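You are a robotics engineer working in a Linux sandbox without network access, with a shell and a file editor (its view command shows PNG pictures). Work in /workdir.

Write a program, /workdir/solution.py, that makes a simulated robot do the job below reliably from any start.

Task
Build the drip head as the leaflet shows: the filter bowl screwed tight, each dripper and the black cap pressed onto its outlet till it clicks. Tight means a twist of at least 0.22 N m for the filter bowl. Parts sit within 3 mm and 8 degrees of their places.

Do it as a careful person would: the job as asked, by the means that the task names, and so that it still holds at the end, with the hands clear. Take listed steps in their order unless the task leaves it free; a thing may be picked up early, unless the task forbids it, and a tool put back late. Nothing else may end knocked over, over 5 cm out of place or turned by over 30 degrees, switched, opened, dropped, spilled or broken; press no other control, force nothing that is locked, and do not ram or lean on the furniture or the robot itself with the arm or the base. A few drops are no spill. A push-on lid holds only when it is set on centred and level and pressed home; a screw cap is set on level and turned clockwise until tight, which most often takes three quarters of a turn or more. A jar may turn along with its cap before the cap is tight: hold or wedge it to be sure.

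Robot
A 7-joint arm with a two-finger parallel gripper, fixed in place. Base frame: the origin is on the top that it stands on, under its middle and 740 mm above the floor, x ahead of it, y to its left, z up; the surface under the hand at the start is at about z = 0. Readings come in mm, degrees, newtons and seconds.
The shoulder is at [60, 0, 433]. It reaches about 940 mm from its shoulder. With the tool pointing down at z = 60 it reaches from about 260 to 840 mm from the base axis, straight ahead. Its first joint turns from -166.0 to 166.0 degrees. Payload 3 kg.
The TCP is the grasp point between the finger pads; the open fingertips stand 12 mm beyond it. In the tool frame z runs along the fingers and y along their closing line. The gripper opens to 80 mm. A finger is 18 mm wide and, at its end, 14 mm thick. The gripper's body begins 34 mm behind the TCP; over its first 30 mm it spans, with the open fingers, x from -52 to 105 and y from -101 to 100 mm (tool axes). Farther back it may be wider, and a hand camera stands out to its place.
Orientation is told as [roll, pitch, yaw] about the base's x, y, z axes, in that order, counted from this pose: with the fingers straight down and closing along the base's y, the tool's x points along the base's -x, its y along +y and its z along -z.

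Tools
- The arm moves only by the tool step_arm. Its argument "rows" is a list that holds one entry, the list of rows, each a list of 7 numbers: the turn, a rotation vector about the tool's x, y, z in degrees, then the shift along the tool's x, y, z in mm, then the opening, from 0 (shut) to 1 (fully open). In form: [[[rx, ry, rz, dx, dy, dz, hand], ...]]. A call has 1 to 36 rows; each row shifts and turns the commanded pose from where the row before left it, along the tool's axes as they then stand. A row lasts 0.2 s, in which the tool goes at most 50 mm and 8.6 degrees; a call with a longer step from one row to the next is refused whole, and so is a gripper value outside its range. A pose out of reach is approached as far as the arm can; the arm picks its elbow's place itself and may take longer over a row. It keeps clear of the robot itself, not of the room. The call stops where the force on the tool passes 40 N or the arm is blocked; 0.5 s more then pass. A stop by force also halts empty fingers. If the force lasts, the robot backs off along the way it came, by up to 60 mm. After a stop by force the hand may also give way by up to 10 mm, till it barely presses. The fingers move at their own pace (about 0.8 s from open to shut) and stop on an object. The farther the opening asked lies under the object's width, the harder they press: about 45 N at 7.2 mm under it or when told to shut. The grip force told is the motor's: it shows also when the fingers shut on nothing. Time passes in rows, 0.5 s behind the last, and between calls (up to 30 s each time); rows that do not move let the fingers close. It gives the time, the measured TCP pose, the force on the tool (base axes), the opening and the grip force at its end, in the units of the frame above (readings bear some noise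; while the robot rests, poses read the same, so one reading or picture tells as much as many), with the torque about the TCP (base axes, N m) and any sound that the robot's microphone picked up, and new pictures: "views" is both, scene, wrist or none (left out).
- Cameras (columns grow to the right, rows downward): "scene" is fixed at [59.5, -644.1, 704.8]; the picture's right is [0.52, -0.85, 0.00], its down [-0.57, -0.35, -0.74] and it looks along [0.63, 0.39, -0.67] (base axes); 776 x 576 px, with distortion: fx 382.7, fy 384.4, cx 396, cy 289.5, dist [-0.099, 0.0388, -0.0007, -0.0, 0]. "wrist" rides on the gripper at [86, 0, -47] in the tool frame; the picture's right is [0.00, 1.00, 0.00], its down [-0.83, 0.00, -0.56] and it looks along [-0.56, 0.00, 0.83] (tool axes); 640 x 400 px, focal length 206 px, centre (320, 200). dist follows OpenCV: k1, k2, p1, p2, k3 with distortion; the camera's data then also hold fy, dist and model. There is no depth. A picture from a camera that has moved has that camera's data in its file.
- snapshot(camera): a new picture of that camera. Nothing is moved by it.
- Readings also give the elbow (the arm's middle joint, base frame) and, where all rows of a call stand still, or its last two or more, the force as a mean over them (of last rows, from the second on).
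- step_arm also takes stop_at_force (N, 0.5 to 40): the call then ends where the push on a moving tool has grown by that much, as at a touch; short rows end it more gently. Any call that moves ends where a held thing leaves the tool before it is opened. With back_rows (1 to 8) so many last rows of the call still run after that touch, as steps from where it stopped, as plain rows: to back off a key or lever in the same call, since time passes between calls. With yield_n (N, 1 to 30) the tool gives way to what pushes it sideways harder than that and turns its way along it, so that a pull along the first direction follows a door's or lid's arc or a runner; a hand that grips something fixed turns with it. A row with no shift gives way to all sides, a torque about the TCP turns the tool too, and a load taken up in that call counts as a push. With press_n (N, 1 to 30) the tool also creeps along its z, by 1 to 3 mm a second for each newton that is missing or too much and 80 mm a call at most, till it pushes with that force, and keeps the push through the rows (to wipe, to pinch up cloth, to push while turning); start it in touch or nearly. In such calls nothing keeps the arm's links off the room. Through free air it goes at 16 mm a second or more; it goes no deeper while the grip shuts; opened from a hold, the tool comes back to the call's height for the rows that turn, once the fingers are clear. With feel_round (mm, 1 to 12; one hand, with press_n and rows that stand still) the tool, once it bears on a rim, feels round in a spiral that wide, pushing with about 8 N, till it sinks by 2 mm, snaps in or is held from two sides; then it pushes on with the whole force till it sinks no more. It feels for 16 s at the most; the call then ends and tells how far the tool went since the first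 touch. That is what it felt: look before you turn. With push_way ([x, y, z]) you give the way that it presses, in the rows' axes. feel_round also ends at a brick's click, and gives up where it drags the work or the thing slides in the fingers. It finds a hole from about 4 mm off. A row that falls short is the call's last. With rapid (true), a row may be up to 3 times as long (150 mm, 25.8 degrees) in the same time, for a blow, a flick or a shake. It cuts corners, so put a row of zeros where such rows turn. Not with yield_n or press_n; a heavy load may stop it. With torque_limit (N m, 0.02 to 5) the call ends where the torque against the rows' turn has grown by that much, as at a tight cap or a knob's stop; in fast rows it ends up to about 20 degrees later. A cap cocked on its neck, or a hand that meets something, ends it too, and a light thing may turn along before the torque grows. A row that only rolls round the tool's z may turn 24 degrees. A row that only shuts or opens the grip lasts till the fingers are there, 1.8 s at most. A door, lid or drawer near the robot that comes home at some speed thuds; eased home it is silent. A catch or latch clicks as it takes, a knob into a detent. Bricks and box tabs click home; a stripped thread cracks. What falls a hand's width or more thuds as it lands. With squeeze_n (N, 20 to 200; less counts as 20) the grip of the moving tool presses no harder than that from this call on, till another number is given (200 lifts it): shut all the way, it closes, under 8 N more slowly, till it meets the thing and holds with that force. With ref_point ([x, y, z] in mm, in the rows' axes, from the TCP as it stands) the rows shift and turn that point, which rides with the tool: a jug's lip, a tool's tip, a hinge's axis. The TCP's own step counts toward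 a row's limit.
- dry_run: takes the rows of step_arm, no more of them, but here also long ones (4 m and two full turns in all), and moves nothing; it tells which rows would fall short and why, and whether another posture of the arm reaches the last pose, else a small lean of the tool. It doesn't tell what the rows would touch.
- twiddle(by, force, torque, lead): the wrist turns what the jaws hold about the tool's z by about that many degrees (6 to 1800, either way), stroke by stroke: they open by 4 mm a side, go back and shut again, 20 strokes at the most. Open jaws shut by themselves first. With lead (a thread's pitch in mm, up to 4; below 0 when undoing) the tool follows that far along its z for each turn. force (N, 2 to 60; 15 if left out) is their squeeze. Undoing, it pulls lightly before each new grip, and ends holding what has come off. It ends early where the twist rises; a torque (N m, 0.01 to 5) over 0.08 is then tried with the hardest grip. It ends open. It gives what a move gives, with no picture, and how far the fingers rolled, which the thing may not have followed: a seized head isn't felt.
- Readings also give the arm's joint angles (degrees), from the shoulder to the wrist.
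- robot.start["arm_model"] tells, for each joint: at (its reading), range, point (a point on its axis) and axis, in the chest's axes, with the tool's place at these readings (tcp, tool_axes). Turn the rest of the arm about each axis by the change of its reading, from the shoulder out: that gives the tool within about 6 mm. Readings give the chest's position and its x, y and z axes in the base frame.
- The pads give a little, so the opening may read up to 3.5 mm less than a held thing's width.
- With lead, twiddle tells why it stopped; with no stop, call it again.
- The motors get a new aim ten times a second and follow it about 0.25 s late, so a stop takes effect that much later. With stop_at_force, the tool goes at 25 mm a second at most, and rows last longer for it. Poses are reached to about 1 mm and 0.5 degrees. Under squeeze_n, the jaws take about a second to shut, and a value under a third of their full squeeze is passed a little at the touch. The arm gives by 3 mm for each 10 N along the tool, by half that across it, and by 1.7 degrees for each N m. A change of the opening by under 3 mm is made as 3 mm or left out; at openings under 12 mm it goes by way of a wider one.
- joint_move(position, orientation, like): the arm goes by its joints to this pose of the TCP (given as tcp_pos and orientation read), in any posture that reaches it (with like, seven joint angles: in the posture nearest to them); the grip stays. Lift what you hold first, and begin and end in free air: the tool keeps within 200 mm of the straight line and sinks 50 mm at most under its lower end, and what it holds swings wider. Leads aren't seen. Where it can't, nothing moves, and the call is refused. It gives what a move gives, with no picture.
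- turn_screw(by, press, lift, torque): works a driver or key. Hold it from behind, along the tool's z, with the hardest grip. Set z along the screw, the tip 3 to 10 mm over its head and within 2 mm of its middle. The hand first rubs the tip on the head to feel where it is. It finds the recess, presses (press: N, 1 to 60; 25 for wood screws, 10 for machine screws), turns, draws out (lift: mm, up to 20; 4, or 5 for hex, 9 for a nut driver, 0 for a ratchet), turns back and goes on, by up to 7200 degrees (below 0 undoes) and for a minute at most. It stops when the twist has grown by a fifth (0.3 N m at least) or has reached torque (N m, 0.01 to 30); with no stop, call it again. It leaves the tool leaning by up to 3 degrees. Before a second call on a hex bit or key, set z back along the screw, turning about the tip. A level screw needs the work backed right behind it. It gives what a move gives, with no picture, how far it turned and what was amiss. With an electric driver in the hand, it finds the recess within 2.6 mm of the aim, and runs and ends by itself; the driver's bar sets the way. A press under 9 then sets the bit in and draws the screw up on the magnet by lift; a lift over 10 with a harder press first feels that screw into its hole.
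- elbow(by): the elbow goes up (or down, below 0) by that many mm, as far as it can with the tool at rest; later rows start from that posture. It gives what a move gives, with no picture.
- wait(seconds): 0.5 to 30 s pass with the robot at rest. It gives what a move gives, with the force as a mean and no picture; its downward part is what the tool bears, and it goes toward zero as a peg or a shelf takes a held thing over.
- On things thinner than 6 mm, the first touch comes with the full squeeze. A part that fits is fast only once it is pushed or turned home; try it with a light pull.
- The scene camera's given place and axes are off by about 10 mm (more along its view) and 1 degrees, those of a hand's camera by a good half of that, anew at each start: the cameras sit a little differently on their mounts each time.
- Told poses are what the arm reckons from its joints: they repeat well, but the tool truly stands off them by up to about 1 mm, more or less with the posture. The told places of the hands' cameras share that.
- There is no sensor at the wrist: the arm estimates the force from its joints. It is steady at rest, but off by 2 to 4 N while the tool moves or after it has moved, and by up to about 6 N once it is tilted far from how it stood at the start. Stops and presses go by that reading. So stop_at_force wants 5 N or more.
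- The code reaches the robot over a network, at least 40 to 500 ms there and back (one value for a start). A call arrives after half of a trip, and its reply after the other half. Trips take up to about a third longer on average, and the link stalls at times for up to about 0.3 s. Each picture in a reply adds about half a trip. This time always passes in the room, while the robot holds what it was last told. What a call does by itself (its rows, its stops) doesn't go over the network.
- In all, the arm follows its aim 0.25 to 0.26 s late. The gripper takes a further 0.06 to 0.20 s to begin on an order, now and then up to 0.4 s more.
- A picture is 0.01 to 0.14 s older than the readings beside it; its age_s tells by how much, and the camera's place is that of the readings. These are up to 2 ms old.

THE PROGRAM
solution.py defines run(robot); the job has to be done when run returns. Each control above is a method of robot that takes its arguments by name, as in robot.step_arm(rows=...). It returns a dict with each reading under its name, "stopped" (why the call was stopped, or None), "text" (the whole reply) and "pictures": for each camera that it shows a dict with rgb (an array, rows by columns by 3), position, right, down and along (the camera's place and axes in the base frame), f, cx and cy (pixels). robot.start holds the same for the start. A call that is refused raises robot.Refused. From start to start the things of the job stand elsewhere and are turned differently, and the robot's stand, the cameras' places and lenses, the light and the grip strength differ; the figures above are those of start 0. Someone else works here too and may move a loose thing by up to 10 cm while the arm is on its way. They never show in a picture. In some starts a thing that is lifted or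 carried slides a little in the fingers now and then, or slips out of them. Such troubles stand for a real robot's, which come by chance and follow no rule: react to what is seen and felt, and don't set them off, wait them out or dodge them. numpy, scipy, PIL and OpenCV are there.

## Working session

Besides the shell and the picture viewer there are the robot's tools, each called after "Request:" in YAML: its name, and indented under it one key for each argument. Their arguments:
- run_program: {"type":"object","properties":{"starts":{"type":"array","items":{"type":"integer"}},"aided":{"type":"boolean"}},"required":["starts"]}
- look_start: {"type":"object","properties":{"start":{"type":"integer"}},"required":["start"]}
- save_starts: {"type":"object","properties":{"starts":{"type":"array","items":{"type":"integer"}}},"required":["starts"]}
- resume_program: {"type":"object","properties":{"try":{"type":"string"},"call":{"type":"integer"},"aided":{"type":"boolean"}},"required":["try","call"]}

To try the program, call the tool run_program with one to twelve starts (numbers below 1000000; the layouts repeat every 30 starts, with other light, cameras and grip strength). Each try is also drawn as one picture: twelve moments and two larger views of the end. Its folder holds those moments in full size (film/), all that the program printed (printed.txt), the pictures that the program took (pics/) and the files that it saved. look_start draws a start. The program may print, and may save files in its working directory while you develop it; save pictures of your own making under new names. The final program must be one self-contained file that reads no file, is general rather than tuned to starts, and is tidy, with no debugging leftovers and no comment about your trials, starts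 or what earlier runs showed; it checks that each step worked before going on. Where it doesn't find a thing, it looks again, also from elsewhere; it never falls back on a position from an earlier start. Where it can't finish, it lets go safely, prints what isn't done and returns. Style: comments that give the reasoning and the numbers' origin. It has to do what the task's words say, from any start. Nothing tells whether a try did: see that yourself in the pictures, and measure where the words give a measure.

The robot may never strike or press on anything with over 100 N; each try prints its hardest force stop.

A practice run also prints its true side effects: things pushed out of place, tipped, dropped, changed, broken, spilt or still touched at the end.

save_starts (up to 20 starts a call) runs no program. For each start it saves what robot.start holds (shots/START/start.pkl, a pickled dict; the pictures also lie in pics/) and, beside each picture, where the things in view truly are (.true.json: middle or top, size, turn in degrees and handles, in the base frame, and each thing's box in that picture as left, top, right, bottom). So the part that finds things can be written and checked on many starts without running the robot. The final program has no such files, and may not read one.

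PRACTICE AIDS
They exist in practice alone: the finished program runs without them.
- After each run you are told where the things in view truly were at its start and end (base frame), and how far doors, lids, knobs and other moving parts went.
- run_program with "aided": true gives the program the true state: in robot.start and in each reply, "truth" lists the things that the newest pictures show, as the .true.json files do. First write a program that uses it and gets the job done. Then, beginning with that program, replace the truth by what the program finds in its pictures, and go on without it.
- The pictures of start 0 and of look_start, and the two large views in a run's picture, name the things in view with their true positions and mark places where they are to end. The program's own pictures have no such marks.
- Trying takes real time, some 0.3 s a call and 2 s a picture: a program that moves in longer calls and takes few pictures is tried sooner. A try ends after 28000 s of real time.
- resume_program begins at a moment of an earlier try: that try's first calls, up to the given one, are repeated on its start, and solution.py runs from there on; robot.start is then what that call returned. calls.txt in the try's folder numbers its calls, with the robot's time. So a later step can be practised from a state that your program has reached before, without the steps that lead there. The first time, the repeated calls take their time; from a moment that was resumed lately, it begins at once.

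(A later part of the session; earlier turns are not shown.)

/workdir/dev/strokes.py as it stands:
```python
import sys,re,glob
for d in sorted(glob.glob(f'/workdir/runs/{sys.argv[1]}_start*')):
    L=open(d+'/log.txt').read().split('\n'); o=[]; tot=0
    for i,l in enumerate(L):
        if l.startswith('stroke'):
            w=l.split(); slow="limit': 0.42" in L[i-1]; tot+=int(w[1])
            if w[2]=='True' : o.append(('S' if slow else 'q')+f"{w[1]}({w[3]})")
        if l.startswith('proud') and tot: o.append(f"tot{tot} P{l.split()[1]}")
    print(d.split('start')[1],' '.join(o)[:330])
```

```bash
cd /workdir; cat src/g_job.py
```

```text
# ----------------------------------------------------------------------------------------------- the job

class Job:
    SAFE_HEIGHT = 450.0     # over the leaflets and the sign board

    def __init__(self, robot):
        self.robot, self.arm, self.lens = robot, Arm(robot), Lens()
        self.bench = self.order = self.held = None
        self.frame = None       # the manifold's, as last seen from right over it
        self.open_gap = 0.0     # the opening with which the jaws came down round the held part

    def view(self):
        return View(self.robot.snapshot(camera="wrist")["pictures"]["wrist"], self.arm.gap, self.lens)

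    def travel(self, goal, rise=0.0):
        held = None if self.held is None else part_spheres(self.held)
        self.arm.follow(find_route(self.bench, self.arm.joints, goal, rise, max(self.arm.gap, self.arm.opening), held))

    # --- getting to know the bench

    def view_from_above(self, place, yaw):
        poses = poses_at([*place[:2], self.SAFE_HEIGHT], yaw + np.array([0, -20, 20, -40]), (15,))
        joints = next(postures(poses, (0,)))
        for goal in joints[slack(joints) > 5][:1]:
            self.arm.follow(joint_line(self.arm.joints, goal, 200.0))
        view = self.view()
        self.lens.gains = grey_gains(view)
        view.develop()
        return view

    def find_bench(self):
        """Sweeps along the bench, looking down and back, till the manifold and its leaflet are found."""
        self.arm.move(raised(self.arm.pose, max(self.SAFE_HEIGHT - self.arm.pose[2], 0)))
        for radius, angle in itertools.product((660, 560, 740), (30, 0, 60, -30, 90)):
            views = [self.view_from_above(heading(float(angle)) * radius, angle + 180.0)]
            manifold, agreed = find_manifold(views[0])
            if agreed < 120:
                continue
            for x, turn in ((110, 90), (300, 60), (0, 60)):
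                views.append(self.view_from_above(manifold.to_base([x, -50, 0]), manifold.yaw + turn))
                again, agreed = find_manifold(views[-1])
                if x == 110 and agreed > 200:
                    views, manifold = views[1:], again
                manifold, agreed = fit_manifold(views, manifold, (6, 4, 3, 2), True)
            for view in views:
                view.develop()
            leaflets = find_leaflets(views, manifold)
            # True fits agree in some 250 edge points a view, and in over 100 round the sheet.
            if agreed > 170 * len(views) and leaflets and fit_leaflet(views, leaflets[0], (2,))[1] > 70:
                self.lens.gains = paper_gains(views[0], leaflets[0])
                self.bench = Bench(manifold, leaflets)
                return views
        raise Trouble("the manifold and its leaflet were not found")

    def survey(self):
        """Views from all round tell the camera's mount apart from the manifold's place."""
        views, bench = self.find_bench(), self.bench
        stations = ((115, -45, 225, 90, -30), (270, -70, 170, 90, 10), (20, -70, 170, 90, 10), (110, -30, 140, 0, 10),
                    (40, -30, 130, -90, 25), (220, -30, 130, -90, 25), (120, -40, 150, -160, 10))
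        for x, y, z, turn, tilt in stations:
            pose = np.array([*bench.manifold.to_base([x, y, z]), bench.manifold.yaw + turn, tilt])
            options = np.array([pose + [*(bench.manifold.axes[:, 1] * -back + UP * up), swing, 0]
                                for back, up, swing in itertools.product((0, 40), (0, 40, 100), (0, 25, -25, 50))])
            costs = effort(pose, options) / 10 + penalty(bench.room(options, 80.0) - 10)
            if np.isfinite(costs.min()):
                with suppress(Trouble):
                    self.travel(options[costs.argmin()])
                views.append(self.view())
                bench.manifold, _ = fit_manifold(views, bench.manifold, (4, 2), True)
        bench.manifold, _ = fit_manifold(views, bench.manifold, (2, 1.5), True)
        self.arm.count_heights_from(self.lens.level)
        for view in views:
            view.develop()
        bench.leaflets = [fit_leaflet(views, leaflet, (4, 2))[0] for leaflet in bench.leaflets]
        bench.find_outline(views)
        for view in views:
            bench.observe(view)
        bench.carve(views)
        self.frame, self.order = bench.manifold, self.read_order(views)
        for point in self.sweep()[2::-1]:
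            self.look_at(point, 240.0, [])

    def read_order(self, views):
        """The drawings are small, so only a close view from the front is trusted with their colours."""
        leaflet = self.bench.leaflets[0]
        panels = sheet_points(leaflet, -100.0, 78.0)
        for across, back in ((-100, 230), (-60, 200), (-130, 260), (-100, 300)):
            for view in sorted(views, key=lambda view: -pixels_per_mm(view, panels)):
                order = read_leaflet(view, leaflet) if pixels_per_mm(view, panels) > 0.6 else None
                if order and all(order.count(kind) == KIT[kind] for kind in order):
                    return order
            place = leaflet.to_base([across, -back + 86, 180])
            poses = poses_at(place, leaflet.yaw + np.array([90, 75, 105]), (-30, -15))
            self.travel(poses[penalty(self.bench.room(poses, self.arm.gap)).argmin()])
            views = [self.view()]
        raise Trouble("the leaflet could not be read")

    # --- finding the parts

    def look_at(self, point, distance, tried):
        """A view of `point` from above, from a place that is not among those tried."""
        self.travel(find_lookout(self.bench, self.arm.pose, point, self.arm.gap, distance, tried))
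        view = self.view()
        self.bench.observe(view)
        self.bench.carve([view])
        tried.append(view.place)
        return view

    def sweep(self):
        return list(self.bench.manifold.to_base([(-130, -120, 0), (100, -160, 0), (350, -170, 0),
                                                 (330, 30, 0), (110, 50, 0), (-110, 20, 0)]))

    def take_stock(self):
        """Searches the bench till all loose parts are known: the hand keeps clear only of what it knows.
        Tells whether it had to."""
        tried = []
        for point in sorted(self.sweep(), key=lambda point: np.linalg.norm(point - self.arm.pose[:3])):
            if sum(trust(part) > 0.35 for part in self.bench.loose) + len(self.bench.fitted) < sum(KIT.values()):
                self.look_at(point, 240.0, tried)
        return bool(tried)

    def chosen(self, kind):
        """Of two parts of a kind, the one that was last dealt with."""
        return min((part for part in self.bench.loose if part.kind == kind), default=None,
                   key=lambda part: self.bench.strayed(kind, part.middle))

    def examine(self, kind, place):
        """Looks from three sides at a patch of a part's colour; gives the part if it lies askew there."""
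        tried, views = [], []
        for _ in range(3):
            views.append(self.look_at(place, 170.0, tried))
            place = self.bench.stray_patch(views[-1], kind)
            if place is None:
                return None
        # The manifold may be before or behind the part, so its pixels count half.
        knowns = [np.float32(~self.bench.explained(view) * np.maximum(1 - self.bench.backdrop(view) / 2, view.likeness(kind)))
                  for view in views]
        part = fit_askew(kind, place, views, knowns, self.bench.fixtures())
        self.note("ASKEW", fmt(part), part.axis.round(2))
        if part.match < 0.55:
            return None
        self.bench.loose = [other for other in self.bench.loose if other.kind != kind or other.match > 0.72] + [part]
        return part

    def locate(self, kind):
        """A loose part of that kind, as seen just now from close above. While none is known, the bench is
        searched: first where one was last seen or lost, then from end to end."""
        sweep, tried, part = itertools.cycle([self.bench.expected(kind), *self.sweep()]), [], self.chosen(kind)
        if part and kind in self.bench.last_seen and self.bench.strayed(kind, part.middle) > 20:
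            part = None
        for _ in range(18):
            view = self.look_at(part.middle, 170.0, tried) if part else self.look_at(next(sweep) * [1, 1, 0], 240.0, tried)
            part, stray = self.chosen(kind), self.bench.stray_patch(view, kind)
            wanted = 0.8 - 0.03 * len(tried)        # a cramped place may allow no good view
            if part and part.match > wanted and trust_in(view, part) > wanted and in_sight(view, part, view.fingers()):
                break
            if stray is not None and (part := self.examine(kind, stray)):
                break
            part = self.chosen(kind)
        else:
            raise Trouble(f"the {kind} part was not found")
        self.bench.identify(part)
        return part

    # --- handling one part

    def pick(self, part, move):
        self.arm.grip(move.gap)
        self.travel(move.grasp, 45)
        view = self.view()
        others = view.paint([rim for other in self.bench.loose if other is not part for rim in other.rims()], 1)
        own = (view.likeness(part.kind) > 0.5) & (part.kind in COLOURS)
        hidden = view.fingers() | (self.bench.backdrop(view) | others) & ~own
        now, _ = refine(view, part, shifted_on_bench, [2, 2, 5], hidden)
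        match, share = agreement(view, now, view.likeness(part.kind), np.float32(~hidden))
        self.note("hover", fmt(part), fmt(now), round(match, 2), round(share, 2))
        if share < 0.3:
            now = part
        elif match < 0.5:
            self.bench.observe(view)
            raise Trouble(f"the {part.kind} part has moved")
        grasp = move.grasp + [*(now.middle - part.middle), 0, 0]
        self.bench.missed.append(grasp)
        self.arm.move(raised(grasp, 32))
        self.arm.feel(grasp, 10.0, 4.0)
        if self.arm.pose[2] > grasp[2] + 3:
            raise Trouble(f"the hand met something over the {part.kind} part")
        gently = part.kind == "screen" or part.kind == "gasket" and part.askew
        self.arm.grip(0.0 if move.gap else SPREAD, squeeze_n=20.0 if gently else 45.0)
        if not self.holds(part.kind, anyhow=move.purpose == "shift"):
            self.arm.grip(move.gap)
            raise Trouble(f"the {part.kind} part is not in the grip")
        self.bench.missed.pop()
        self.bench.loose.remove(part)
        self.held, self.open_gap = in_tool(squared(now, grasp), self.arm.pose), move.gap
        self.arm.lift(20, 8.0)
        self.check_grip()

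    def holds(self, kind, anyhow=False):
        """Whether the jaws have such a part by its width, of which the pads may take 3.5 mm, or `anyhow`."""
        if self.arm.opening > 0:    # from inside
            return self.arm.gap < self.arm.opening - 1.5
        least = 0.4 if anyhow else width(kind) - 5
        return self.arm.reply["grasp_force"] > 3 and least < self.arm.gap < (80 if anyhow else girth(kind) + 3)

    def check_grip(self):
        if not self.holds(self.held.kind, anyhow=True):
            raise Trouble(f"the {self.held.kind} part slipped out")

    def release(self, lift):
        self.check_grip()
        part, self.held = in_base(self.held, self.arm.pose), None
        self.bench.last_seen[part.kind] = part.middle
        self.arm.grip(loose_opening("gasket") if self.arm.opening > 0 else max(self.arm.gap + 10, self.open_gap - 4))
        self.arm.lift(lift)
        return part

    def put(self, pose, doubt=0.0):
        """Sets the held part on the bench; `doubt` is how far it may have slid along the fingers."""
        self.travel(pose, 30)
        self.check_grip()
        if self.arm.feel(raised(pose, 6), 10.0, 4.0) and self.arm.pose[2] > pose[2] + 12 + doubt:
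            self.check_grip()
            raise Trouble(f"something is in the way of the {self.held.kind} part")
        self.arm.feel(raised(pose, -doubt), 7.0, 1.5)
        part = self.release(50)
        standing = abs(part.axis[2]) > 0.7
        part = resting(part.kind, part.middle, UP * np.sign(part.axis[2]) if standing else lying_axis(part.kind, bearing(part.axis)))
        part.clarity = 0.45     # till a view knows better
        self.bench.loose.append(part)

    def recover(self):
        """After trouble: backs off from whatever was touched, and sets down what is still held, though not
        where it went wrong. What does not come along is let go."""
        for _ in range(3):
            stuck = self.arm.lift(60 if self.held and self.held.kind == "bowl" else 40)
            if self.held:
                part = in_base(self.held, self.arm.pose)
                self.bench.last_seen[part.kind] = part.middle
                if not self.holds(part.kind, anyhow=True):
                    self.held = None
                elif stuck:
                    self.release(45)
                else:
                    spots, costs = free_spots(self.bench, part, (part.middle, 60.0))
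                    put, _ = plan_put(self.bench, part, self.arm.pose, [(self.arm.pose[4], 0.0)], spots, costs)
                    with suppress(Trouble):
                        if put is not None:
                            self.put(put, 18.0)
            if not self.held:
                self.arm.grip(max(self.arm.opening, 20.0))
                return
        raise Trouble(f"the {self.held.kind} part could not be set down")

    def withdraw(self):
        """Leaves the hand open and clear. A part that is still held is first lowered till it rests on something."""
        if self.held:
            self.arm.feel(self.arm.over(FINGERTIP - self.arm.pose[2]), 7.0, 4.0)
            with suppress(Trouble):
                self.release(0)
        self.arm.lift(max(180 - self.arm.pose[2], 0))

    # --- fitting the parts

    def pose_for(self, foot, yaw):
        """The pose with that yaw in which the held part stands upright with its foot there."""
        tilt = np.degrees(np.arctan2(self.held.axis[0], -self.held.axis[2]))
        pose = np.array([0, 0, 0, yaw, tilt])
        pose[:3] = foot - in_base(self.held, pose).foot
        return pose

    def look_at_hold(self):
        """Fits the held part in a picture: it may have turned or slid between the pads."""
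        self.check_grip()
        view = self.view()

        def moved(part, values):
            turn = Rotation.from_rotvec(view.tool_axes[:, 1] * values[3], degrees=True)
            return Part(part.kind, view.tcp + turn.apply(part.foot - view.tcp) + view.tool_axes @ values[:3],
                        turn.apply(part.axis))

        spread = [0.5, 0.5, 1.0, 0.05] if self.held.kind == "gasket" else [0.5, 0.1, 0.7, 1.5]
        part, share = refine(view, in_base(self.held, self.arm.pose), moved, spread, view.fingers(2), (6, 4, 2, 1.5))
        self.note("hold", self.held.foot.round(1), self.held.axis.round(3), "->", in_tool(part, self.arm.pose).foot.round(1), in_tool(part, self.arm.pose).axis.round(3), round(share, 2))
        self.held = in_tool(part, self.arm.pose)
        return view

    def refit_manifold(self, view, part):
        """Fits the manifold in this view, past `part` and all the others."""
        rims = [rim for other in (part, *self.bench.loose, *self.bench.fitted) for rim in other.rims()]
        self.frame, _ = fit_manifold([view], self.bench.manifold, (3, 2), False, view.paint(rims, 2))

    def align(self, seat, yaw):
        """Brings the held part's foot to `seat`, a point in the manifold's frame. Part and manifold are fitted
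        in the same picture, so the errors of camera and arm cancel."""
        self.travel(self.pose_for(self.bench.manifold.to_base([*seat[:2], DECK]), yaw), seat[2] - DECK + 8)
        for _ in range(5):
            view = self.look_at_hold()
            self.refit_manifold(view, in_base(self.held, self.arm.pose))
            change = pose_change(self.arm.pose, self.pose_for(self.frame.to_base(seat), self.arm.pose[3]))
            self.note("align", (self.frame.origin - self.bench.manifold.origin).round(1), change.round(1))
            self.arm.move(self.arm.aim + change)
            if np.linalg.norm(change) < 2:
                self.robot.mark(self, "hover_%s_%d" % (self.held.kind, seat[0]))
                return
        raise Trouble("the part does not stay put in the grip")

    def foot_height(self):
        return in_base(self.held, self.arm.pose).foot[2]

    def slip_on(self, top, yaw):
        """Slips the held part's bore over a peg whose `top` is given in the manifold's frame."""
        for _ in range(3):
            self.align(top + UP * 4, yaw)
            self.arm.feel(self.arm.over(DECK - 2 - self.foot_height()), 6.0, 1.2)
            self.note("touch", round(self.foot_height(), 1))
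            if self.foot_height() > top[2] - 5:
                self.arm.seek_hole()
            self.check_grip()
            if self.foot_height() < top[2] - 5:
                return
            self.arm.lift(12)
        if self.held.kind == "black":       # its ends look alike, so after a fall it may be upside down
            self.held = self.held.flipped()
        raise Trouble(f"the {self.held.kind} part does not go onto its place")

    def set_on(self, kind, seat, yaw):
        """Sets the held part loosely on its seat. All but the outlets' parts are let go there."""
        if kind == "gasket":    # the fingers cannot follow it down the neck from inside
            self.align([0, 0, NECK_TOP + 3], yaw)
            self.arm.feel(self.arm.over(-6), 5.0, 1.0)
            self.release(0)
            for _ in range(3):  # rubber that clings to a finger is rubbed off by working the jaws
                if round_the_neck(self.view(), self.frame) > 0.6:
                    break
                self.arm.grip(loose_opening(kind, 3))
                self.arm.grip(loose_opening(kind))
            self.arm.lift(26)
        elif kind == "screen":
            self.slip_on(UP * PEG_TOP, yaw)
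            self.release(0)
        elif kind == "bowl":    # it is let go only once the thread has taken it
            first, sweep = stroke_range(self.bench, seat)
            self.align([0, 0, DECK + SHAPES["screen"][0][2] + 6], first)
            self.arm.feel(self.arm.over(NECK_TOP + 6 - self.foot_height()), 10.0, 5.0)
            self.arm.feel(self.arm.over(-12), 6.0, 1.5)
            self.note("bowl foot", round(self.foot_height(), 1))
            self.check_grip()
            if self.foot_height() > NECK_TOP + 4:
                raise Trouble("the bowl does not go onto the neck")
            self.arm.screw(sweep, 10.0, 0.3)
            self.release(0)
        else:
            self.arm.snaps = 0
            self.slip_on(seat + UP * (BARB_TOP - DECK), yaw)

    def gasket_seen(self, view):
        """Whether the gasket is round the neck: then some 0.8 of its silhouette agrees, otherwise under 0.4."""
        self.refit_manifold(view, Part("gasket", self.frame.to_base(UP * DECK), UP))
        self.note("on neck", round(round_the_neck(view, self.frame), 2))
        return round_the_neck(view, self.frame) > 0.5

    def sits_on(self, kind, seat, pose):
        """Whether a part that was let go or lost over its seat is on it. The gasket is looked for. For the others
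        the jaws feel at `pose`; one that a light pull lifts is taken off, to be set on properly."""
        place = self.frame.to_base(seat)
        if kind == "gasket":
            return self.gasket_seen(self.look_at(place + UP * 20, 120.0, []))
        for margin in (20, 30, 30):     # a touch may settle one that is cocked
            self.arm.grip(loose_opening(kind, margin))
            self.travel(pose, 45)
            if not self.arm.feel(raised(pose, 2), 10.0, 4.0):
                break
        self.arm.grip(0.0, squeeze_n=20.0)
        there, held = self.holds(kind), in_tool(Part(kind, place, UP), self.arm.pose)
        if there and not self.arm.feel(self.arm.over(20), 10.0, 2.0):
            self.held = held
            raise Trouble(f"the {kind} part lay loose on its place")
        self.arm.grip(loose_opening(kind, 20))
        self.arm.lift(0 if there else 45)
        return there

    def stands_proud(self, kind, seat):
        """Presses on the top of the part under the hand; tells how much higher that is than when it is home."""
        home = seat[2] + SHAPES[kind][-1][2] + lowest_tcp(self.arm.aim[4]) - lowest_tcp(0.0) + FINGERTIP
        self.arm.move(self.arm.over(home + 20 - self.arm.pose[2]))
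        self.arm.grip(width(kind) / 3)
        self.arm.push(home, 10.0)
        proud = self.arm.pose[2] - home
        self.note("proud", round(proud, 1))
        self.arm.lift(20)
        return proud

    def press_gasket(self):
        """The ring fits snugly: the open fingers press it down the neck, at other places if it hangs.
        The last millimetre or two may be left to the bowl."""
        opening, lowest, yaw = 2 * NECK_R + 4, DECK + 4 + FINGERTIP, self.arm.pose[3]
        poses = poses_at(self.frame.to_base([0, 0, lowest]), yaw + all_yaws(), (0,))
        costs = penalty(np.maximum(self.bench.room(poses, opening), [PLENTY, 0, 0, 0]))
        there = self.gasket_seen(self.view())
        for turn, force, allowed in ((0, 25.0, 1.0), (0, 32.0, 1.0), (90, 32.0, 1.5), (45, 32.0, 2.0), (135, 32.0, 2.0)):
            if not there:
                raise Trouble("the gasket is not round the neck")
            askew = abs(wrap(2 * (poses[:, 3] - yaw - turn))) / 2
            pose = poses[np.argmin(costs + askew + effort(self.arm.pose, poses) / 20)]
            pose[:3] = self.frame.to_base([0, 0, lowest])
            self.arm.grip(opening)
            self.travel(pose, 16)
            self.arm.push(lowest, force)
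            proud = self.arm.pose[2] - lowest
            self.arm.grip(opening + 5)      # or the pads catch on the neck on their way up
            self.arm.lift(26)
            self.note("gasket proud", round(proud, 1), round(self.lens.level, 1))
            there = self.gasket_seen(self.view())
            if there and proud < allowed:
                return
        raise Trouble("the gasket does not lie flat round the neck")

    def stroke(self, start, angle, step, torque):
        """Takes the bowl at `start`, turns it and lets go; tells whether the twist ended the stroke. The open hand
        takes a run-up, or the joints' friction would change sides within the stroke and pass for a twist."""
        self.arm.run(self.arm.rows(start + [0, 0, 0, 5 * np.sign(angle), 0], 40.0))
        self.arm.move(start)
        for squeeze in (20.0, 35.0):    # softly first: a tight bowl does not yield to the pad that comes first
            self.arm.grip(0.0, squeeze_n=squeeze)
        if not self.holds("bowl"):
            self.arm.grip(loose_opening("bowl"))
            raise Trouble("the bowl is not on the neck")
        stopped = self.arm.screw(angle, step, torque)
        self.note("stroke", round(wrap(start[3] - self.arm.pose[3])), stopped, self.arm.reply["ft_torque"][2])
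        self.arm.grip(loose_opening("bowl", 12))
        return stopped

    def tighten_bowl(self, seat):
        """Screwing it down takes three turns. A stroke may end on the arm's own friction, so the bowl is tight
        only when two slow ones in a row stall: 0.42 N m is the 0.22 asked and the reading's error.
        A bowl that jams is backed off again."""
        first, sweep = stroke_range(self.bench, seat)
        start = np.array([*self.frame.to_base(seat + UP * (grip_height("bowl") + 4)), first, 0])
        turned, snug, stalls = sweep, False, 0
        while stalls < 2:
            if turned > 2000:
                raise Trouble("the bowl does not get tight")
            if snug:
                snug = self.stroke(start, 24.0, 0.8, 0.42) and wrap(first - self.arm.pose[3]) < 10
                stalls = stalls + 1 if snug else 0
            else:
                snug = self.stroke(start, sweep, 10.0, 0.3) or turned > 3 * 360
            turned += wrap(first - self.arm.pose[3])
        if self.stands_proud("bowl", seat) > 2.5:
            self.arm.grip(loose_opening("bowl", 12))
            for _ in range(int(turned / sweep) + 1):
                self.stroke(start - [0, 0, 0, sweep, 0], -sweep, 10.0, 1.5)
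            raise Trouble("the bowl jams before it is down")

    def click_home(self, kind, seat):
        if not self.held:
            self.arm.grip(0.0, squeeze_n=45.0)
            self.held = in_tool(Part(kind, self.frame.to_base(seat), UP), self.arm.pose)
        for force in (25.0, 31.0, 37.0):    # a click takes up to 25 N, and the reading may be 4 N off
            self.arm.push(self.arm.pose[2] - self.foot_height() + DECK - 3, force)
            self.note("outlet foot", round(self.foot_height(), 1), self.arm.snaps)
            if self.arm.snaps:
                self.release(40)
                return
        raise Trouble(f"the {kind} part did not click")

    def make_fast(self, kind, seat):
        if kind == "gasket":
            self.press_gasket()
        elif kind == "bowl":
            self.tighten_bowl(seat)
        elif kind != "screen":
            self.click_home(kind, seat)
        elif abs(self.stands_proud(kind, seat)) > 2.5:
            raise Trouble("the screen does not stand on its peg")

    def make_room(self, part):
        """For a part that cannot be taken: trims the boxes round clutter, and moves a loose neighbour if that helps."""
        self.bench.trim = min(self.bench.trim + 6, 18.0)
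        emptier = copy.copy(self.bench)
        for other in sorted(self.bench.loose, key=lambda other: np.linalg.norm(other.middle - part.middle))[1:5]:
            move = plan_shift(self.bench, self.arm.pose, other, (part.middle, 130.0))
            if move.grasp is not None:
                emptier.loose = [rest for rest in emptier.loose if rest is not other]
                if plan_shift(emptier, self.arm.pose, part).grasp is not None:
                    self.note("PLAN", fmt(other), ps(move.grasp), move.gap, ps(move.put), round(move.cost), "clear")
                    self.pick(other, move)
                    self.put(move.put)
                    return

    def fetch(self, kind, place):
        """Gets a part upright into the grip, by way of the bench where it has to; gives the pose that mounts it."""
        shifts = 0
        for _ in range(10):
            part = self.locate(kind)
            if self.take_stock():
                part = self.locate(kind)
            move = plan_move(self.bench, self.arm.pose, part, place, shifts)
            if move.grasp is None:
                self.note("NO WAY", fmt(part))
                self.make_room(part)
                continue
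            self.note("PLAN", fmt(part), ps(move.grasp), move.gap, ps(move.put), round(move.cost), move.purpose)
            self.pick(part, move)
            self.bench.trim = 0.0
            if move.purpose == "mount":
                return move.put
            shifts += move.purpose == "shift"
            self.put(move.put, 18.0 * part.askew)
        raise Trouble(f"no way to take the {kind} part upright")

    def fit(self, kind, seat):
        """Fits a part at its seat, a point in the manifold's frame; gives up when the same trouble keeps coming."""
        place, pose, troubles = self.bench.manifold.to_base(seat), None, []
        while len(troubles) < 12 and all(troubles.count(trouble) < 5 for trouble in troubles):
            try:
                lost_there = pose is not None and np.linalg.norm((self.bench.last_seen[kind] - place)[:2]) < 25
                if not (lost_there and self.sits_on(kind, seat, pose)):
                    pose = self.fetch(kind, place)
                    self.set_on(kind, seat, pose[3])
                self.make_fast(kind, seat)
                self.bench.fitted.append(Part(kind, place, UP))
                del self.bench.last_seen[kind]
                return
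            except Trouble as trouble:
                self.note("TROUBLE", trouble)
                print("T:", str(trouble)[:48]) if "dropped" not in str(trouble) and str(trouble) not in troubles else 0
                troubles.append(str(trouble))
                self.recover()
        raise Trouble(troubles[-1])

    def build(self):
        self.survey()
        self.note(*[fmt(p) for p in self.bench.loose])
        steps = [("gasket", (0, 0, DECK)), ("screen", (0, 0, DECK)), ("bowl", (0, 0, DECK + 4))]
        for kind, seat in steps + [(kind, (x, 0, DECK)) for kind, x in zip(self.order, OUTLETS)]:
            self.robot.mark(self, "step%d" % len(self.bench.fitted))
            self.fit(kind, np.array(seat, float))

    def missing(self):
        fitted = [part.kind for part in self.bench.fitted] if self.bench else []
        return [kind for kind, count in KIT.items() if fitted.count(kind) < count]

    def note(self, *words):
        self.robot.say(*words)
```

```bash
cd /workdir; grep -n -E "PLAN|bowl|TROUBLE|hold|align" runs/056_start104/log.txt | sed -n 1,70p | cut -c1-200; cat src/f_arm.py
```

```text
38:bowl(651.7,272.1,27.2|-124 m0.95 c1.00) gasket(776.6,-92.8,12.0|up m0.82 c0.93) blue(571.7,415.8,10.0|47 m0.84 c0.72) green(680.4,-155.9,10.0|-119 m0.85 c0.91) red(657.2,111.8,10.0|-52 m0.94 c0.89)
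42:PLAN gasket(776.9,-92.8,12.0|up m0.84 c1.00) [776.9 -92.8 23.7 -180.0 0.0] 0.0 [583.8 44.5 66.2 181.4 0.0] 23 mount
61:hold [ 0.3 -0.2 13.4] [ 0.  0. -1.] -> [ 0.6  0.2 13.3] [-0. -0. -1.] 0.64
62:align [-1.7  0.1 -0.2] [-1.6 -0.4 -8.4  0.   0.2]
65:hold [ 0.6  0.2 13.3] [-0. -0. -1.] -> [ 1.1 -0.  13.3] [-0. -0. -1.] 0.65
66:align [-1.3  0.6 -0.1] [ 0.6  1.2 -0.2  0.  -0.2]
87:PLAN screen(718.9,-21.6,31.0|up m0.91 c1.00) [718.9 -21.6 46.0 -180.0 0.0] 40.0 [583.8 44.5 82.0 181.4 0.0] 5 mount
102:hold [-0.   0.  45.8] [ 0.002  0.    -1.   ] -> [ 0.6  0.  44.7] [-0.015  0.    -1.   ] 0.47
103:align [-1.1  0.3 -0.2] [-0.3  0.6 -9.4  0.  -0.9]
106:hold [ 0.6  0.  44.7] [-0.015  0.    -1.   ] -> [-2.4  0.  43.6] [ 0.054 -0.    -0.999] 0.35
107:align [-1.   0.5 -0.1] [ 0.2  0.1 -1.1  0.   3.7]
110:hold [-2.4  0.  43.6] [ 0.054 -0.    -0.999] -> [-2.   0.  43.7] [ 0.048 -0.    -0.999] 0.35
111:align [-1.3  0.6 -0.2] [-1.  -0.5  0.5  0.   0. ]
126:PLAN bowl(651.1,273.1,27.2|-124 m0.98 c1.00) [650.0 271.5 27.1 -123.8 0.0] 64.0 [703.5 297.5 27.1 -70.0 0.0] 58 shift
130:hover bowl(651.1,273.1,27.2|-124 m0.98 c1.00) bowl(651.1,273.0,27.2|-124 m1.00 c0.00) 0.07 0.77
131:TROUBLE the bowl part has moved
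138:PLAN bowl(705.6,338.6,27.2|-134 m0.93 c1.00) [692.1 324.5 26.2 -133.8 35.0] 64.0 [703.5 244.6 56.3 120.0 -54.0] 22 turn
143:hover bowl(705.6,338.6,27.2|-134 m0.93 c1.00) bowl(705.0,338.6,27.2|-133 m1.00 c0.00) 0.96 1.0
162:PLAN bowl(704.8,242.1,35.0|up m0.98 c1.00) [704.8 242.1 54.0 120.0 0.0] 64.0 [583.8 44.5 94.0 121.4 0.0] 6 mount
166:hover bowl(704.8,242.1,35.0|up m0.98 c1.00) bowl(705.0,241.8,35.0|up m1.00 c0.00) 0.94 1.0
182:hold [-0.3  0.1 53.5] [ 0.003  0.    -1.   ] -> [-0.6  0.1 54. ] [ 0.008  0.    -1.   ] 0.61
183:align [-0.2  0.4 -0. ] [ 1.1  0.3 -7.6  0.   0.2]
186:hold [-0.6  0.1 54. ] [ 0.008  0.    -1.   ] -> [-0.6  0.1 53.6] [ 0.008  0.    -1.   ] 0.59
187:align [-0.   0.7 -0. ] [0.5 0.9 0.4 0.  0.3]
189:MARK hover_bowl_0 call 152
192:bowl foot 50.8
371:TROUBLE the bowl does not get tight
468:PLAN blue(571.8,415.5,10.0|47 m0.89 c1.00) [573.2 416.9 14.0 47.0 0.0] 34.0 [726.1 301.0 14.0 150.0 0.0] 59 shift
488:PLAN blue(730.8,303.1,10.0|150 m0.91 c1.00) [725.2 306.4 16.4 149.7 50.0] 34.0 [708.5 239.8 18.1 140.0 -34.0] 16 turn
506:PLAN blue(705.2,243.6,10.0|up m0.91 c1.00) [705.2 243.6 16.3 150.0 20.0] 34.0 [582.0 119.5 52.0 136.4 20.0] 16 mount
522:hold [-5.8  0.4 15.9] [ 0.339  0.    -0.941] -> [-6.2  0.4 16.7] [ 0.358  0.    -0.934] 0.39
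523:align [-0.1  0.  -0.2] [-0.6 -0.2 -7.2  0.   1.4]
526:hold [-6.2  0.4 16.7] [ 0.358  0.    -0.934] -> [-6.4  0.4 16.7] [ 0.362  0.    -0.932] 0.4
527:align [ 0.   0.3 -0.1] [ 0.4  1.2 -0.5  0.   0.2]
539:PLAN red(657.8,111.8,10.0|-51 m0.95 c1.00) [659.0 110.2 16.7 -21.3 45.0] 47.0 [705.8 213.7 16.7 -60.0 45.0] 100 shift
558:PLAN red(707.1,216.4,10.0|-88 m0.94 c1.00) [707.4 209.9 16.9 92.5 -34.0] 34.0 [707.9 210.1 18.2 -60.0 50.0] 26 turn
580:PLAN red(705.7,214.5,10.0|up m0.95 c1.00) [705.7 214.5 16.0 -60.0 0.0] 34.0 [581.1 157.5 52.0 -58.6 0.0] 4 mount
595:hold [-0.1  0.3 15.7] [ 0.002  0.    -1.   ] -> [-0.4  0.3 16.1] [ 0.  0. -1.] 0.3
596:align [ 0.3 -0.2 -0.2] [ 0.5  0.3 -7.7  0.  -0.1]
599:hold [-0.4  0.3 16.1] [ 0.  0. -1.] -> [-1.   0.3 16. ] [ 0.001  0.    -1.   ] 0.33
600:align [ 0.6 -0.  -0.1] [-0.2  0.2  0.2  0.  -0. ]
613:PLAN black(632.5,176.7,10.0|up m0.92 c1.00) [632.5 176.7 16.0 0.0 0.0] 34.0 [580.2 195.5 52.0 -43.6 0.0] 24 mount
630:hold [ 0.2  0.  15.9] [-0.002  0.    -1.   ] -> [ 0.2  0.  16.3] [-0.004 -0.    -1.   ] 0.18
631:align [ 0.5  0.4 -0.2] [-0.8  0.4 -7.8  0.  -0. ]
634:hold [ 0.2  0.  16.3] [-0.004 -0.    -1.   ] -> [-0.1  0.  15.9] [-0.001 -0.    -1.   ] 0.18
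635:align [1.4 0.5 0.1] [ 0.8 -0.3 -0.2  0.   0.1]
649:PLAN yellow(642.2,61.6,10.0|-119 m0.90 c1.00) [641.3 59.8 22.8 -148.6 -30.0] 47.0 [732.4 106.1 22.8 90.0 -30.0] 125 shift
672:PLAN yellow(731.3,96.9,10.0|95 m0.95 c1.00) [730.7 103.3 16.4 95.2 50.0] 34.0 [733.4 98.4 18.1 100.0 -34.0] 12 turn
691:PLAN yellow(732.3,102.1,10.0|up m0.96 c1.00) [732.3 102.1 16.0 90.0 0.0] 34.0 [579.3 233.5 52.0 91.4 0.0] 6 mount
709:hold [ 0.4  0.3 15.7] [ 0.002  0.    -1.   ] -> [-0.3  0.3 16.3] [ 0.013  0.    -1.   ] 0.39
710:align [-0.8  0.3 -0.1] [-0.3  0.1 -7.2  0.   0.7]
713:hold [-0.3  0.3 16.3] [ 0.013  0.    -1.   ] -> [-0.8  0.3 16.3] [ 0.014  0.    -1.   ] 0.44
714:align [-0.6  0.5 -0.2] [-0.3 -0.4 -0.7  0.   0. ]
727:PLAN red(823.3,20.7,10.0|-30 m0.95 c1.00) [825.0 19.7 14.0 149.9 0.0] 34.0 [733.8 74.2 14.0 110.0 0.0] 47 shift
745:PLAN red(735.8,76.5,10.0|-72 m0.95 c1.00) [737.8 70.3 16.4 -71.8 50.0] 34.0 [712.5 79.2 18.1 -140.0 -34.0] 18 turn
766:PLAN red(709.6,76.5,10.0|up m0.97 c1.00) [709.6 76.5 16.0 -135.0 0.0] 34.0 [578.4 271.5 52.0 226.4 0.0] 8 mount
788:hold [ 0.2 -0.1 15.2] [ 0.002  0.    -1.   ] -> [-0.4 -0.1 15.9] [ 0.013 -0.    -1.   ] 0.39
789:align [-0.9 -0.3 -0.2] [-0.6  0.2 -7.7  0.   0.8]
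792:hold [-0.4 -0.1 15.9] [ 0.013 -0.    -1.   ] -> [-0.9 -0.  15.7] [ 0.01  0.   -1.  ] 0.37
793:align [-0.5 -0.2 -0. ] [ 1.5  0.4  0.3  0.  -0.2]
815:PLAN green(680.0,-157.0,10.0|-119 m0.94 c1.00) [676.8 -162.7 16.4 -118.9 50.0] 34.0 [664.9 -98.6 18.1 120.0 -34.0] 16 turn
839:PLAN green(663.3,-96.2,10.0|up m0.97 c1.00) [663.3 -96.2 16.0 120.0 0.0] 34.0 [577.5 309.5 52.0 121.4 0.0] 10 mount
865:hold [ 0.7  0.1 15.5] [ 0.  0. -1.] -> [ 0.7  0.1 15.4] [ 0.001  0.    -1.   ] 0.24
866:align [-0.6  0.  -0.1] [ 0.1 -0.2 -7.9  0.   0. ]
869:hold [ 0.7  0.1 15.4] [ 0.001  0.    -1.   ] -> [ 0.5  0.1 15.1] [ 0.003  0.    -1.   ] 0.24
870:align [-0.7  0.1 -0. ] [-0.3 -0.1 -0.7  0.   0.1]


# ------------------------------------------------------------------------------------------------ motion

STILL = [0.0] * 6
GIVE = 0.3      # mm that the arm gives for each newton along the tool


class Arm:
    """Moves the tool through poses [x, y, z, yaw, tilt]. `pose` is the one that is read; `aim` is the one that is
    commanded, from which rows count. Only short moves go by rows: in long ones the elbow would drift."""

    def __init__(self, robot):
        self.robot = robot
        self.opening, self.snaps, self.level = 80.0, 0, 0.0
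        self.read(robot.start)
        self.aim_at(self.pose[:3], self.axes)

    def read(self, reply):
        self.reply, self.gap = reply, reply["finger_gap"]
        self.axes = Rotation.from_euler("xyz", reply["orientation"], degrees=True).as_matrix() * [-1, 1, -1]
        self.pose = pose_of(reply["tcp_pos"] - UP * self.level, self.axes)
        self.joints = np.array(reply["joint angles"], float)
        self.snaps += "snap" in reply["text"].partition("heard:")[2]
        if reply["stopped"]:
            self.aim_at(self.pose[:3], self.axes)

    def count_heights_from(self, level):
        self.pose, self.aim = (raised(pose, self.level - level) for pose in (self.pose, self.aim))
        self.level = level

    def aim_at(self, tcp, axes):
        self.aim, self.aim_axes = pose_of(tcp, axes), axes

    def rows(self, goal, step, axes=None):
        """Rows of at most `step` mm and 7 degrees. A mere shift keeps the hand as it is, even if a stop left it askew."""
        change = pose_change(self.aim, goal)
        if axes is None:
            axes = tool_axes(goal) if abs(change[3:]).max() > 1e-6 else self.aim_axes
        turn = Rotation.from_matrix(self.aim_axes.T @ axes).as_rotvec(degrees=True)
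        count = int(max(np.linalg.norm(change[:3]) / step, np.linalg.norm(turn) / 7)) + 1
        between = self.aim_axes @ Rotation.from_rotvec(np.outer(range(count), turn / count), degrees=True).as_matrix()
        return [[*turn / count, *shift] for shift in change[:3] / count @ between]

    def run(self, rows, **options):
        """Tells whether something stopped the rows."""
        rows = [[float(value) for value in (*row, self.opening / 80)] for row in rows]
        for start in range(0, len(rows), 36):
            for row in rows[start:start + 36]:
                turn = Rotation.from_rotvec(row[:3], degrees=True).as_matrix()
                self.aim_at(self.aim[:3] + self.aim_axes @ row[3:6], self.aim_axes @ turn)
            self.read(self.robot.step_arm(rows=[rows[start:start + 36]], **options))
            if self.reply["stopped"]:
                return True
        return False

    def move(self, goal):
        """A move through free air; anything that cuts it short is trouble. The arm lags by 0.25 s."""
        self.run(self.rows(goal, 40.0) + [STILL] * 2)
        self.check_arrival(goal[:3])

    def follow(self, route):
        for joints, tcp, axes in zip(route, *link_frames(route)[-1]):
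            orientation = Rotation.from_matrix(axes * [-1, 1, -1]).as_euler("xyz", degrees=True)
            try:
                reply = self.robot.joint_move(position=(tcp + UP * self.level).tolist(),
                                              orientation=orientation.tolist(), like=joints.tolist())
                self.aim_at(tcp, axes)
                self.read(reply)
            except self.robot.Refused as refusal:
                self.robot.say("REFUSED", refusal, tcp.round(), orientation.round(), joints.round())
                self.run(self.rows(pose_of(tcp, axes), 20.0, axes) + [STILL] * 2)
            self.check_arrival(tcp)

    def check_arrival(self, tcp):
        if self.reply["stopped"] or np.linalg.norm(self.pose[:3] - tcp) > 10:
            raise Trouble(f"a move ended early: {self.reply['stopped']}")

    def over(self, by):
        """The pose straight above or below the tool."""
        return raised(self.aim, self.pose[2] - self.aim[2] + by)

    def lift(self, by, step=25.0):
        """Tells whether something stopped it."""
        return self.run(self.rows(self.over(by), step) + [STILL])

    def feel(self, goal, force, step):
        """Moves slowly towards `goal`; tells whether something stopped it."""
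        return self.run(self.rows(goal, step), stop_at_force=force)

    def push(self, height, force):
        """Pushes down till the TCP bears with `force` at or above `height`. The arm's give is the spring:
        unlike a force control, it does not lunge when the thing yields."""
        goal = raised(self.aim, height - force * GIVE - self.aim[2])
        self.run(self.rows(goal, 0.8) + [STILL] * 2, stop_at_force=force)

    def seek_hole(self):
        self.run([STILL] * 2, press_n=8.0, push_way=(-self.axes[2]).tolist(), feel_round=3.0)
        self.aim_at(self.pose[:3], self.axes)

    def screw(self, angle, step, torque):
        """Rolls clockwise along the bowl's thread, bearing on it with about 2 N; tells whether the twist ended it."""
        count = max(round(abs(angle) / step), 1)
        rows = [[0, 0, 0, 0, 0, 2 * GIVE]] + [[0, 0, angle / count, 0, 0, angle / count / 360 * PITCH]] * count
        return self.run(rows + [STILL], torque_limit=torque)

    def grip(self, opening, **options):
        self.opening = float(np.clip(opening, 0, 80))
        self.run([STILL], **options)
```

```bash
cd /workdir; python3 dev/strokes.py 056; cat dev/lg.py; python3 dev/lg.py 056_start102 186 204
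```

```text
100 q4(0.04) S10(0.03) S1(-0.11) tot977 P-0.3
101 q119(-0.23) S1(-0.02) S1(-0.19) tot964 P-0.1
102 q119(-0.02) S1(-0.16) S0(-0.12) tot964 P-0.1
103 q120(-0.24) S1(0.07) S0(-0.26) tot966 P0.4
104 q23(0.12) q29(0.02) q98(-0.06) q89(-0.05) q119(-0.34) S1(0.02) S1(-0.18) tot3076 P0.3
105 q119(-0.1) S0(0.13) S0(0.12) tot960 P-0.6
83 q78(-0.03) q9(0.13) S0(0.13) S1(-0.4) tot1077 P0.6
95 q119(-0.09) S-1(0.07) S0(-0.09) tot961 P-0.1
96 q119(0.48) S0(-0.01) S0(-0.27) tot959 P-0.1
97 q120(-0.31) S0(0.2) S0(0.19) tot966 P-0.4
98 q119(-0.34) S0(-0.11) S0(0.01) tot963 P-0.4
99 q120(0.16) S1(-0.27) S0(-0.17) tot963 P-0.4
"""python3 dev/lg.py RUN [from [to]] [-n] : compact log; -n notes only"""
import sys,re
a=[x for x in sys.argv[1:] if x[0]!='-']; lo=int(a[1]) if len(a)>1 else 0; hi=int(a[2]) if len(a)>2 else 10**6; n=0
for l in open(f'/workdir/runs/{a[0]}/log.txt'):
    l=re.sub(r"\{'position.*?\}",'',l.rstrip()); l=re.sub(r'stops so far.*? N( \| )?','',l); m=re.match(r'#(\d+)',l)
    if m: n=int(m.group(1))
    if not lo<=n<=hi: continue
    if '-n' in sys.argv:
        if m and 'stopped' not in l and 'heard' not in l or 'as was asked' in l or l.startswith(('hold','align','MARK hover','hover')) and '-v' not in sys.argv: continue
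        if not m: l=f'({n}) '+l
    l=re.sub(r'mean force: \[.*?\]( \| )?','',l); l=re.sub(r", 'push_way': \[.*?\]",'',l); l=l.replace('step_arm ','').replace(', ',' ').replace("'",'')
    l=re.sub(r'; the commanded pose.*?(\||$)',' ',l).replace('the force on the tool changed by as much as was asked','touch')
    if '-q' not in sys.argv: l=re.sub(r' q \[.*?\]','',l)
    if '-t' not in sys.argv: l=re.sub(r' T \[.*?\]','',l); l=re.sub(r' t\d+\.\d','',l)
    print(l[:420])
#186 14 {torque_limit: 0.3} [566.7 31.8 97.6] [-0.2 0.0 -15.5] F [0.6 -0.9 -3.4] gap 49.9 28.3 stopped in row 14: the torque grew by the amount asked 
stroke 119 True -0.02
#187 1  [566.7 31.8 97.6] [-0.2 0.0 -15.2] F [-0.6 -0.1 -1.6] gap 62.0 0.1 
#188 18  [565.0 32.3 98.4] [0.0 -0.2 109.1] F [-0.5 -0.9 -1.7] gap 62.0 0.2
#189 3  [565.0 32.0 98.2] [0.1 -0.2 104.1] F [-1.3 -0.3 -1.2] gap 62.0 0.1 
#190 1 {squeeze_n: 20.0} [564.9 32.0 98.1] [0.1 -0.2 104.1] F [-1.1 -0.8 -0.8] gap 50.7 17.1 
#191 1 {squeeze_n: 35.0} [564.9 32.0 98.0] [0.0 -0.2 104.0] F [-1.0 -0.6 -1.3] gap 50.3 28.8 
#192 32 {torque_limit: 0.42} [565.0 32.3 97.8] [0.0 -0.2 102.5] F [-0.3 -0.6 -1.4] gap 50.3 28.3 stopped in row 5: the torque grew by the amount asked 
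stroke 1 True -0.16
#193 1  [565.0 32.3 97.7] [0.0 -0.2 102.5] F [0.3 -0.9 -1.3] gap 61.6 0.2 
#194 1  [565.0 32.5 97.7] [0.0 -0.2 108.8] F [-1.2 -0.8 -0.4] gap 61.6 0.0
#195 3  [564.9 32.5 97.5] [0.0 -0.2 104.0] F [-1.0 0.1 -1.0] gap 61.6 0.0 
#196 1 {squeeze_n: 20.0} [565.0 32.6 98.2] [0.1 -0.2 104.0] F [-2.2 0.0 -0.5] gap 50.7 9.7 stopped in row 1: the force on the tool passed its limit at 40 N (the readings are from after the stop) 
#197 1 {squeeze_n: 35.0} [565.0 32.5 97.9] [0.1 -0.2 104.0] F [-1.9 0.3 -1.6] gap 50.3 29.0 
#198 32 {torque_limit: 0.42} [565.0 32.5 97.8] [0.0 -0.2 103.6] F [-1.9 0.4 -1.1] gap 50.3 29.0 stopped in row 4: the torque grew by the amount asked 
stroke 0 True -0.12
#199 1  [565.0 32.5 97.7] [0.0 -0.2 104.1] F [-1.0 0.2 -1.4] gap 61.6 0.0 
#200 4  [565.0 32.7 141.8] [0.0 -0.2 104.1] F [-1.1 -0.5 -2.0] gap 61.6 0.1 
#201 1  [565.1 32.7 141.7] [0.0 -0.2 104.1] F [-1.0 -0.6 -1.9] gap 16.8 0.0 
#202 31 {stop_at_force: 10.0} [565.2 33.1 121.8] [0.0 -0.2 104.1] F [0.4 -0.5 2.1] gap 16.8 0.4 stopped in row 29: touch 
proud -0.1
#203 2  [565.0 32.9 141.8] [0.0 -0.2 104.1] F [-0.8 0.3 -2.4] gap 16.8 0.1 
MARK step3 call 203
#204 joint_move   [564.8 33.4 161.0] [0.0 -0.2 104.1] F [-0.4 -0.4 -0.7] gap 16.8 0.0 
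```

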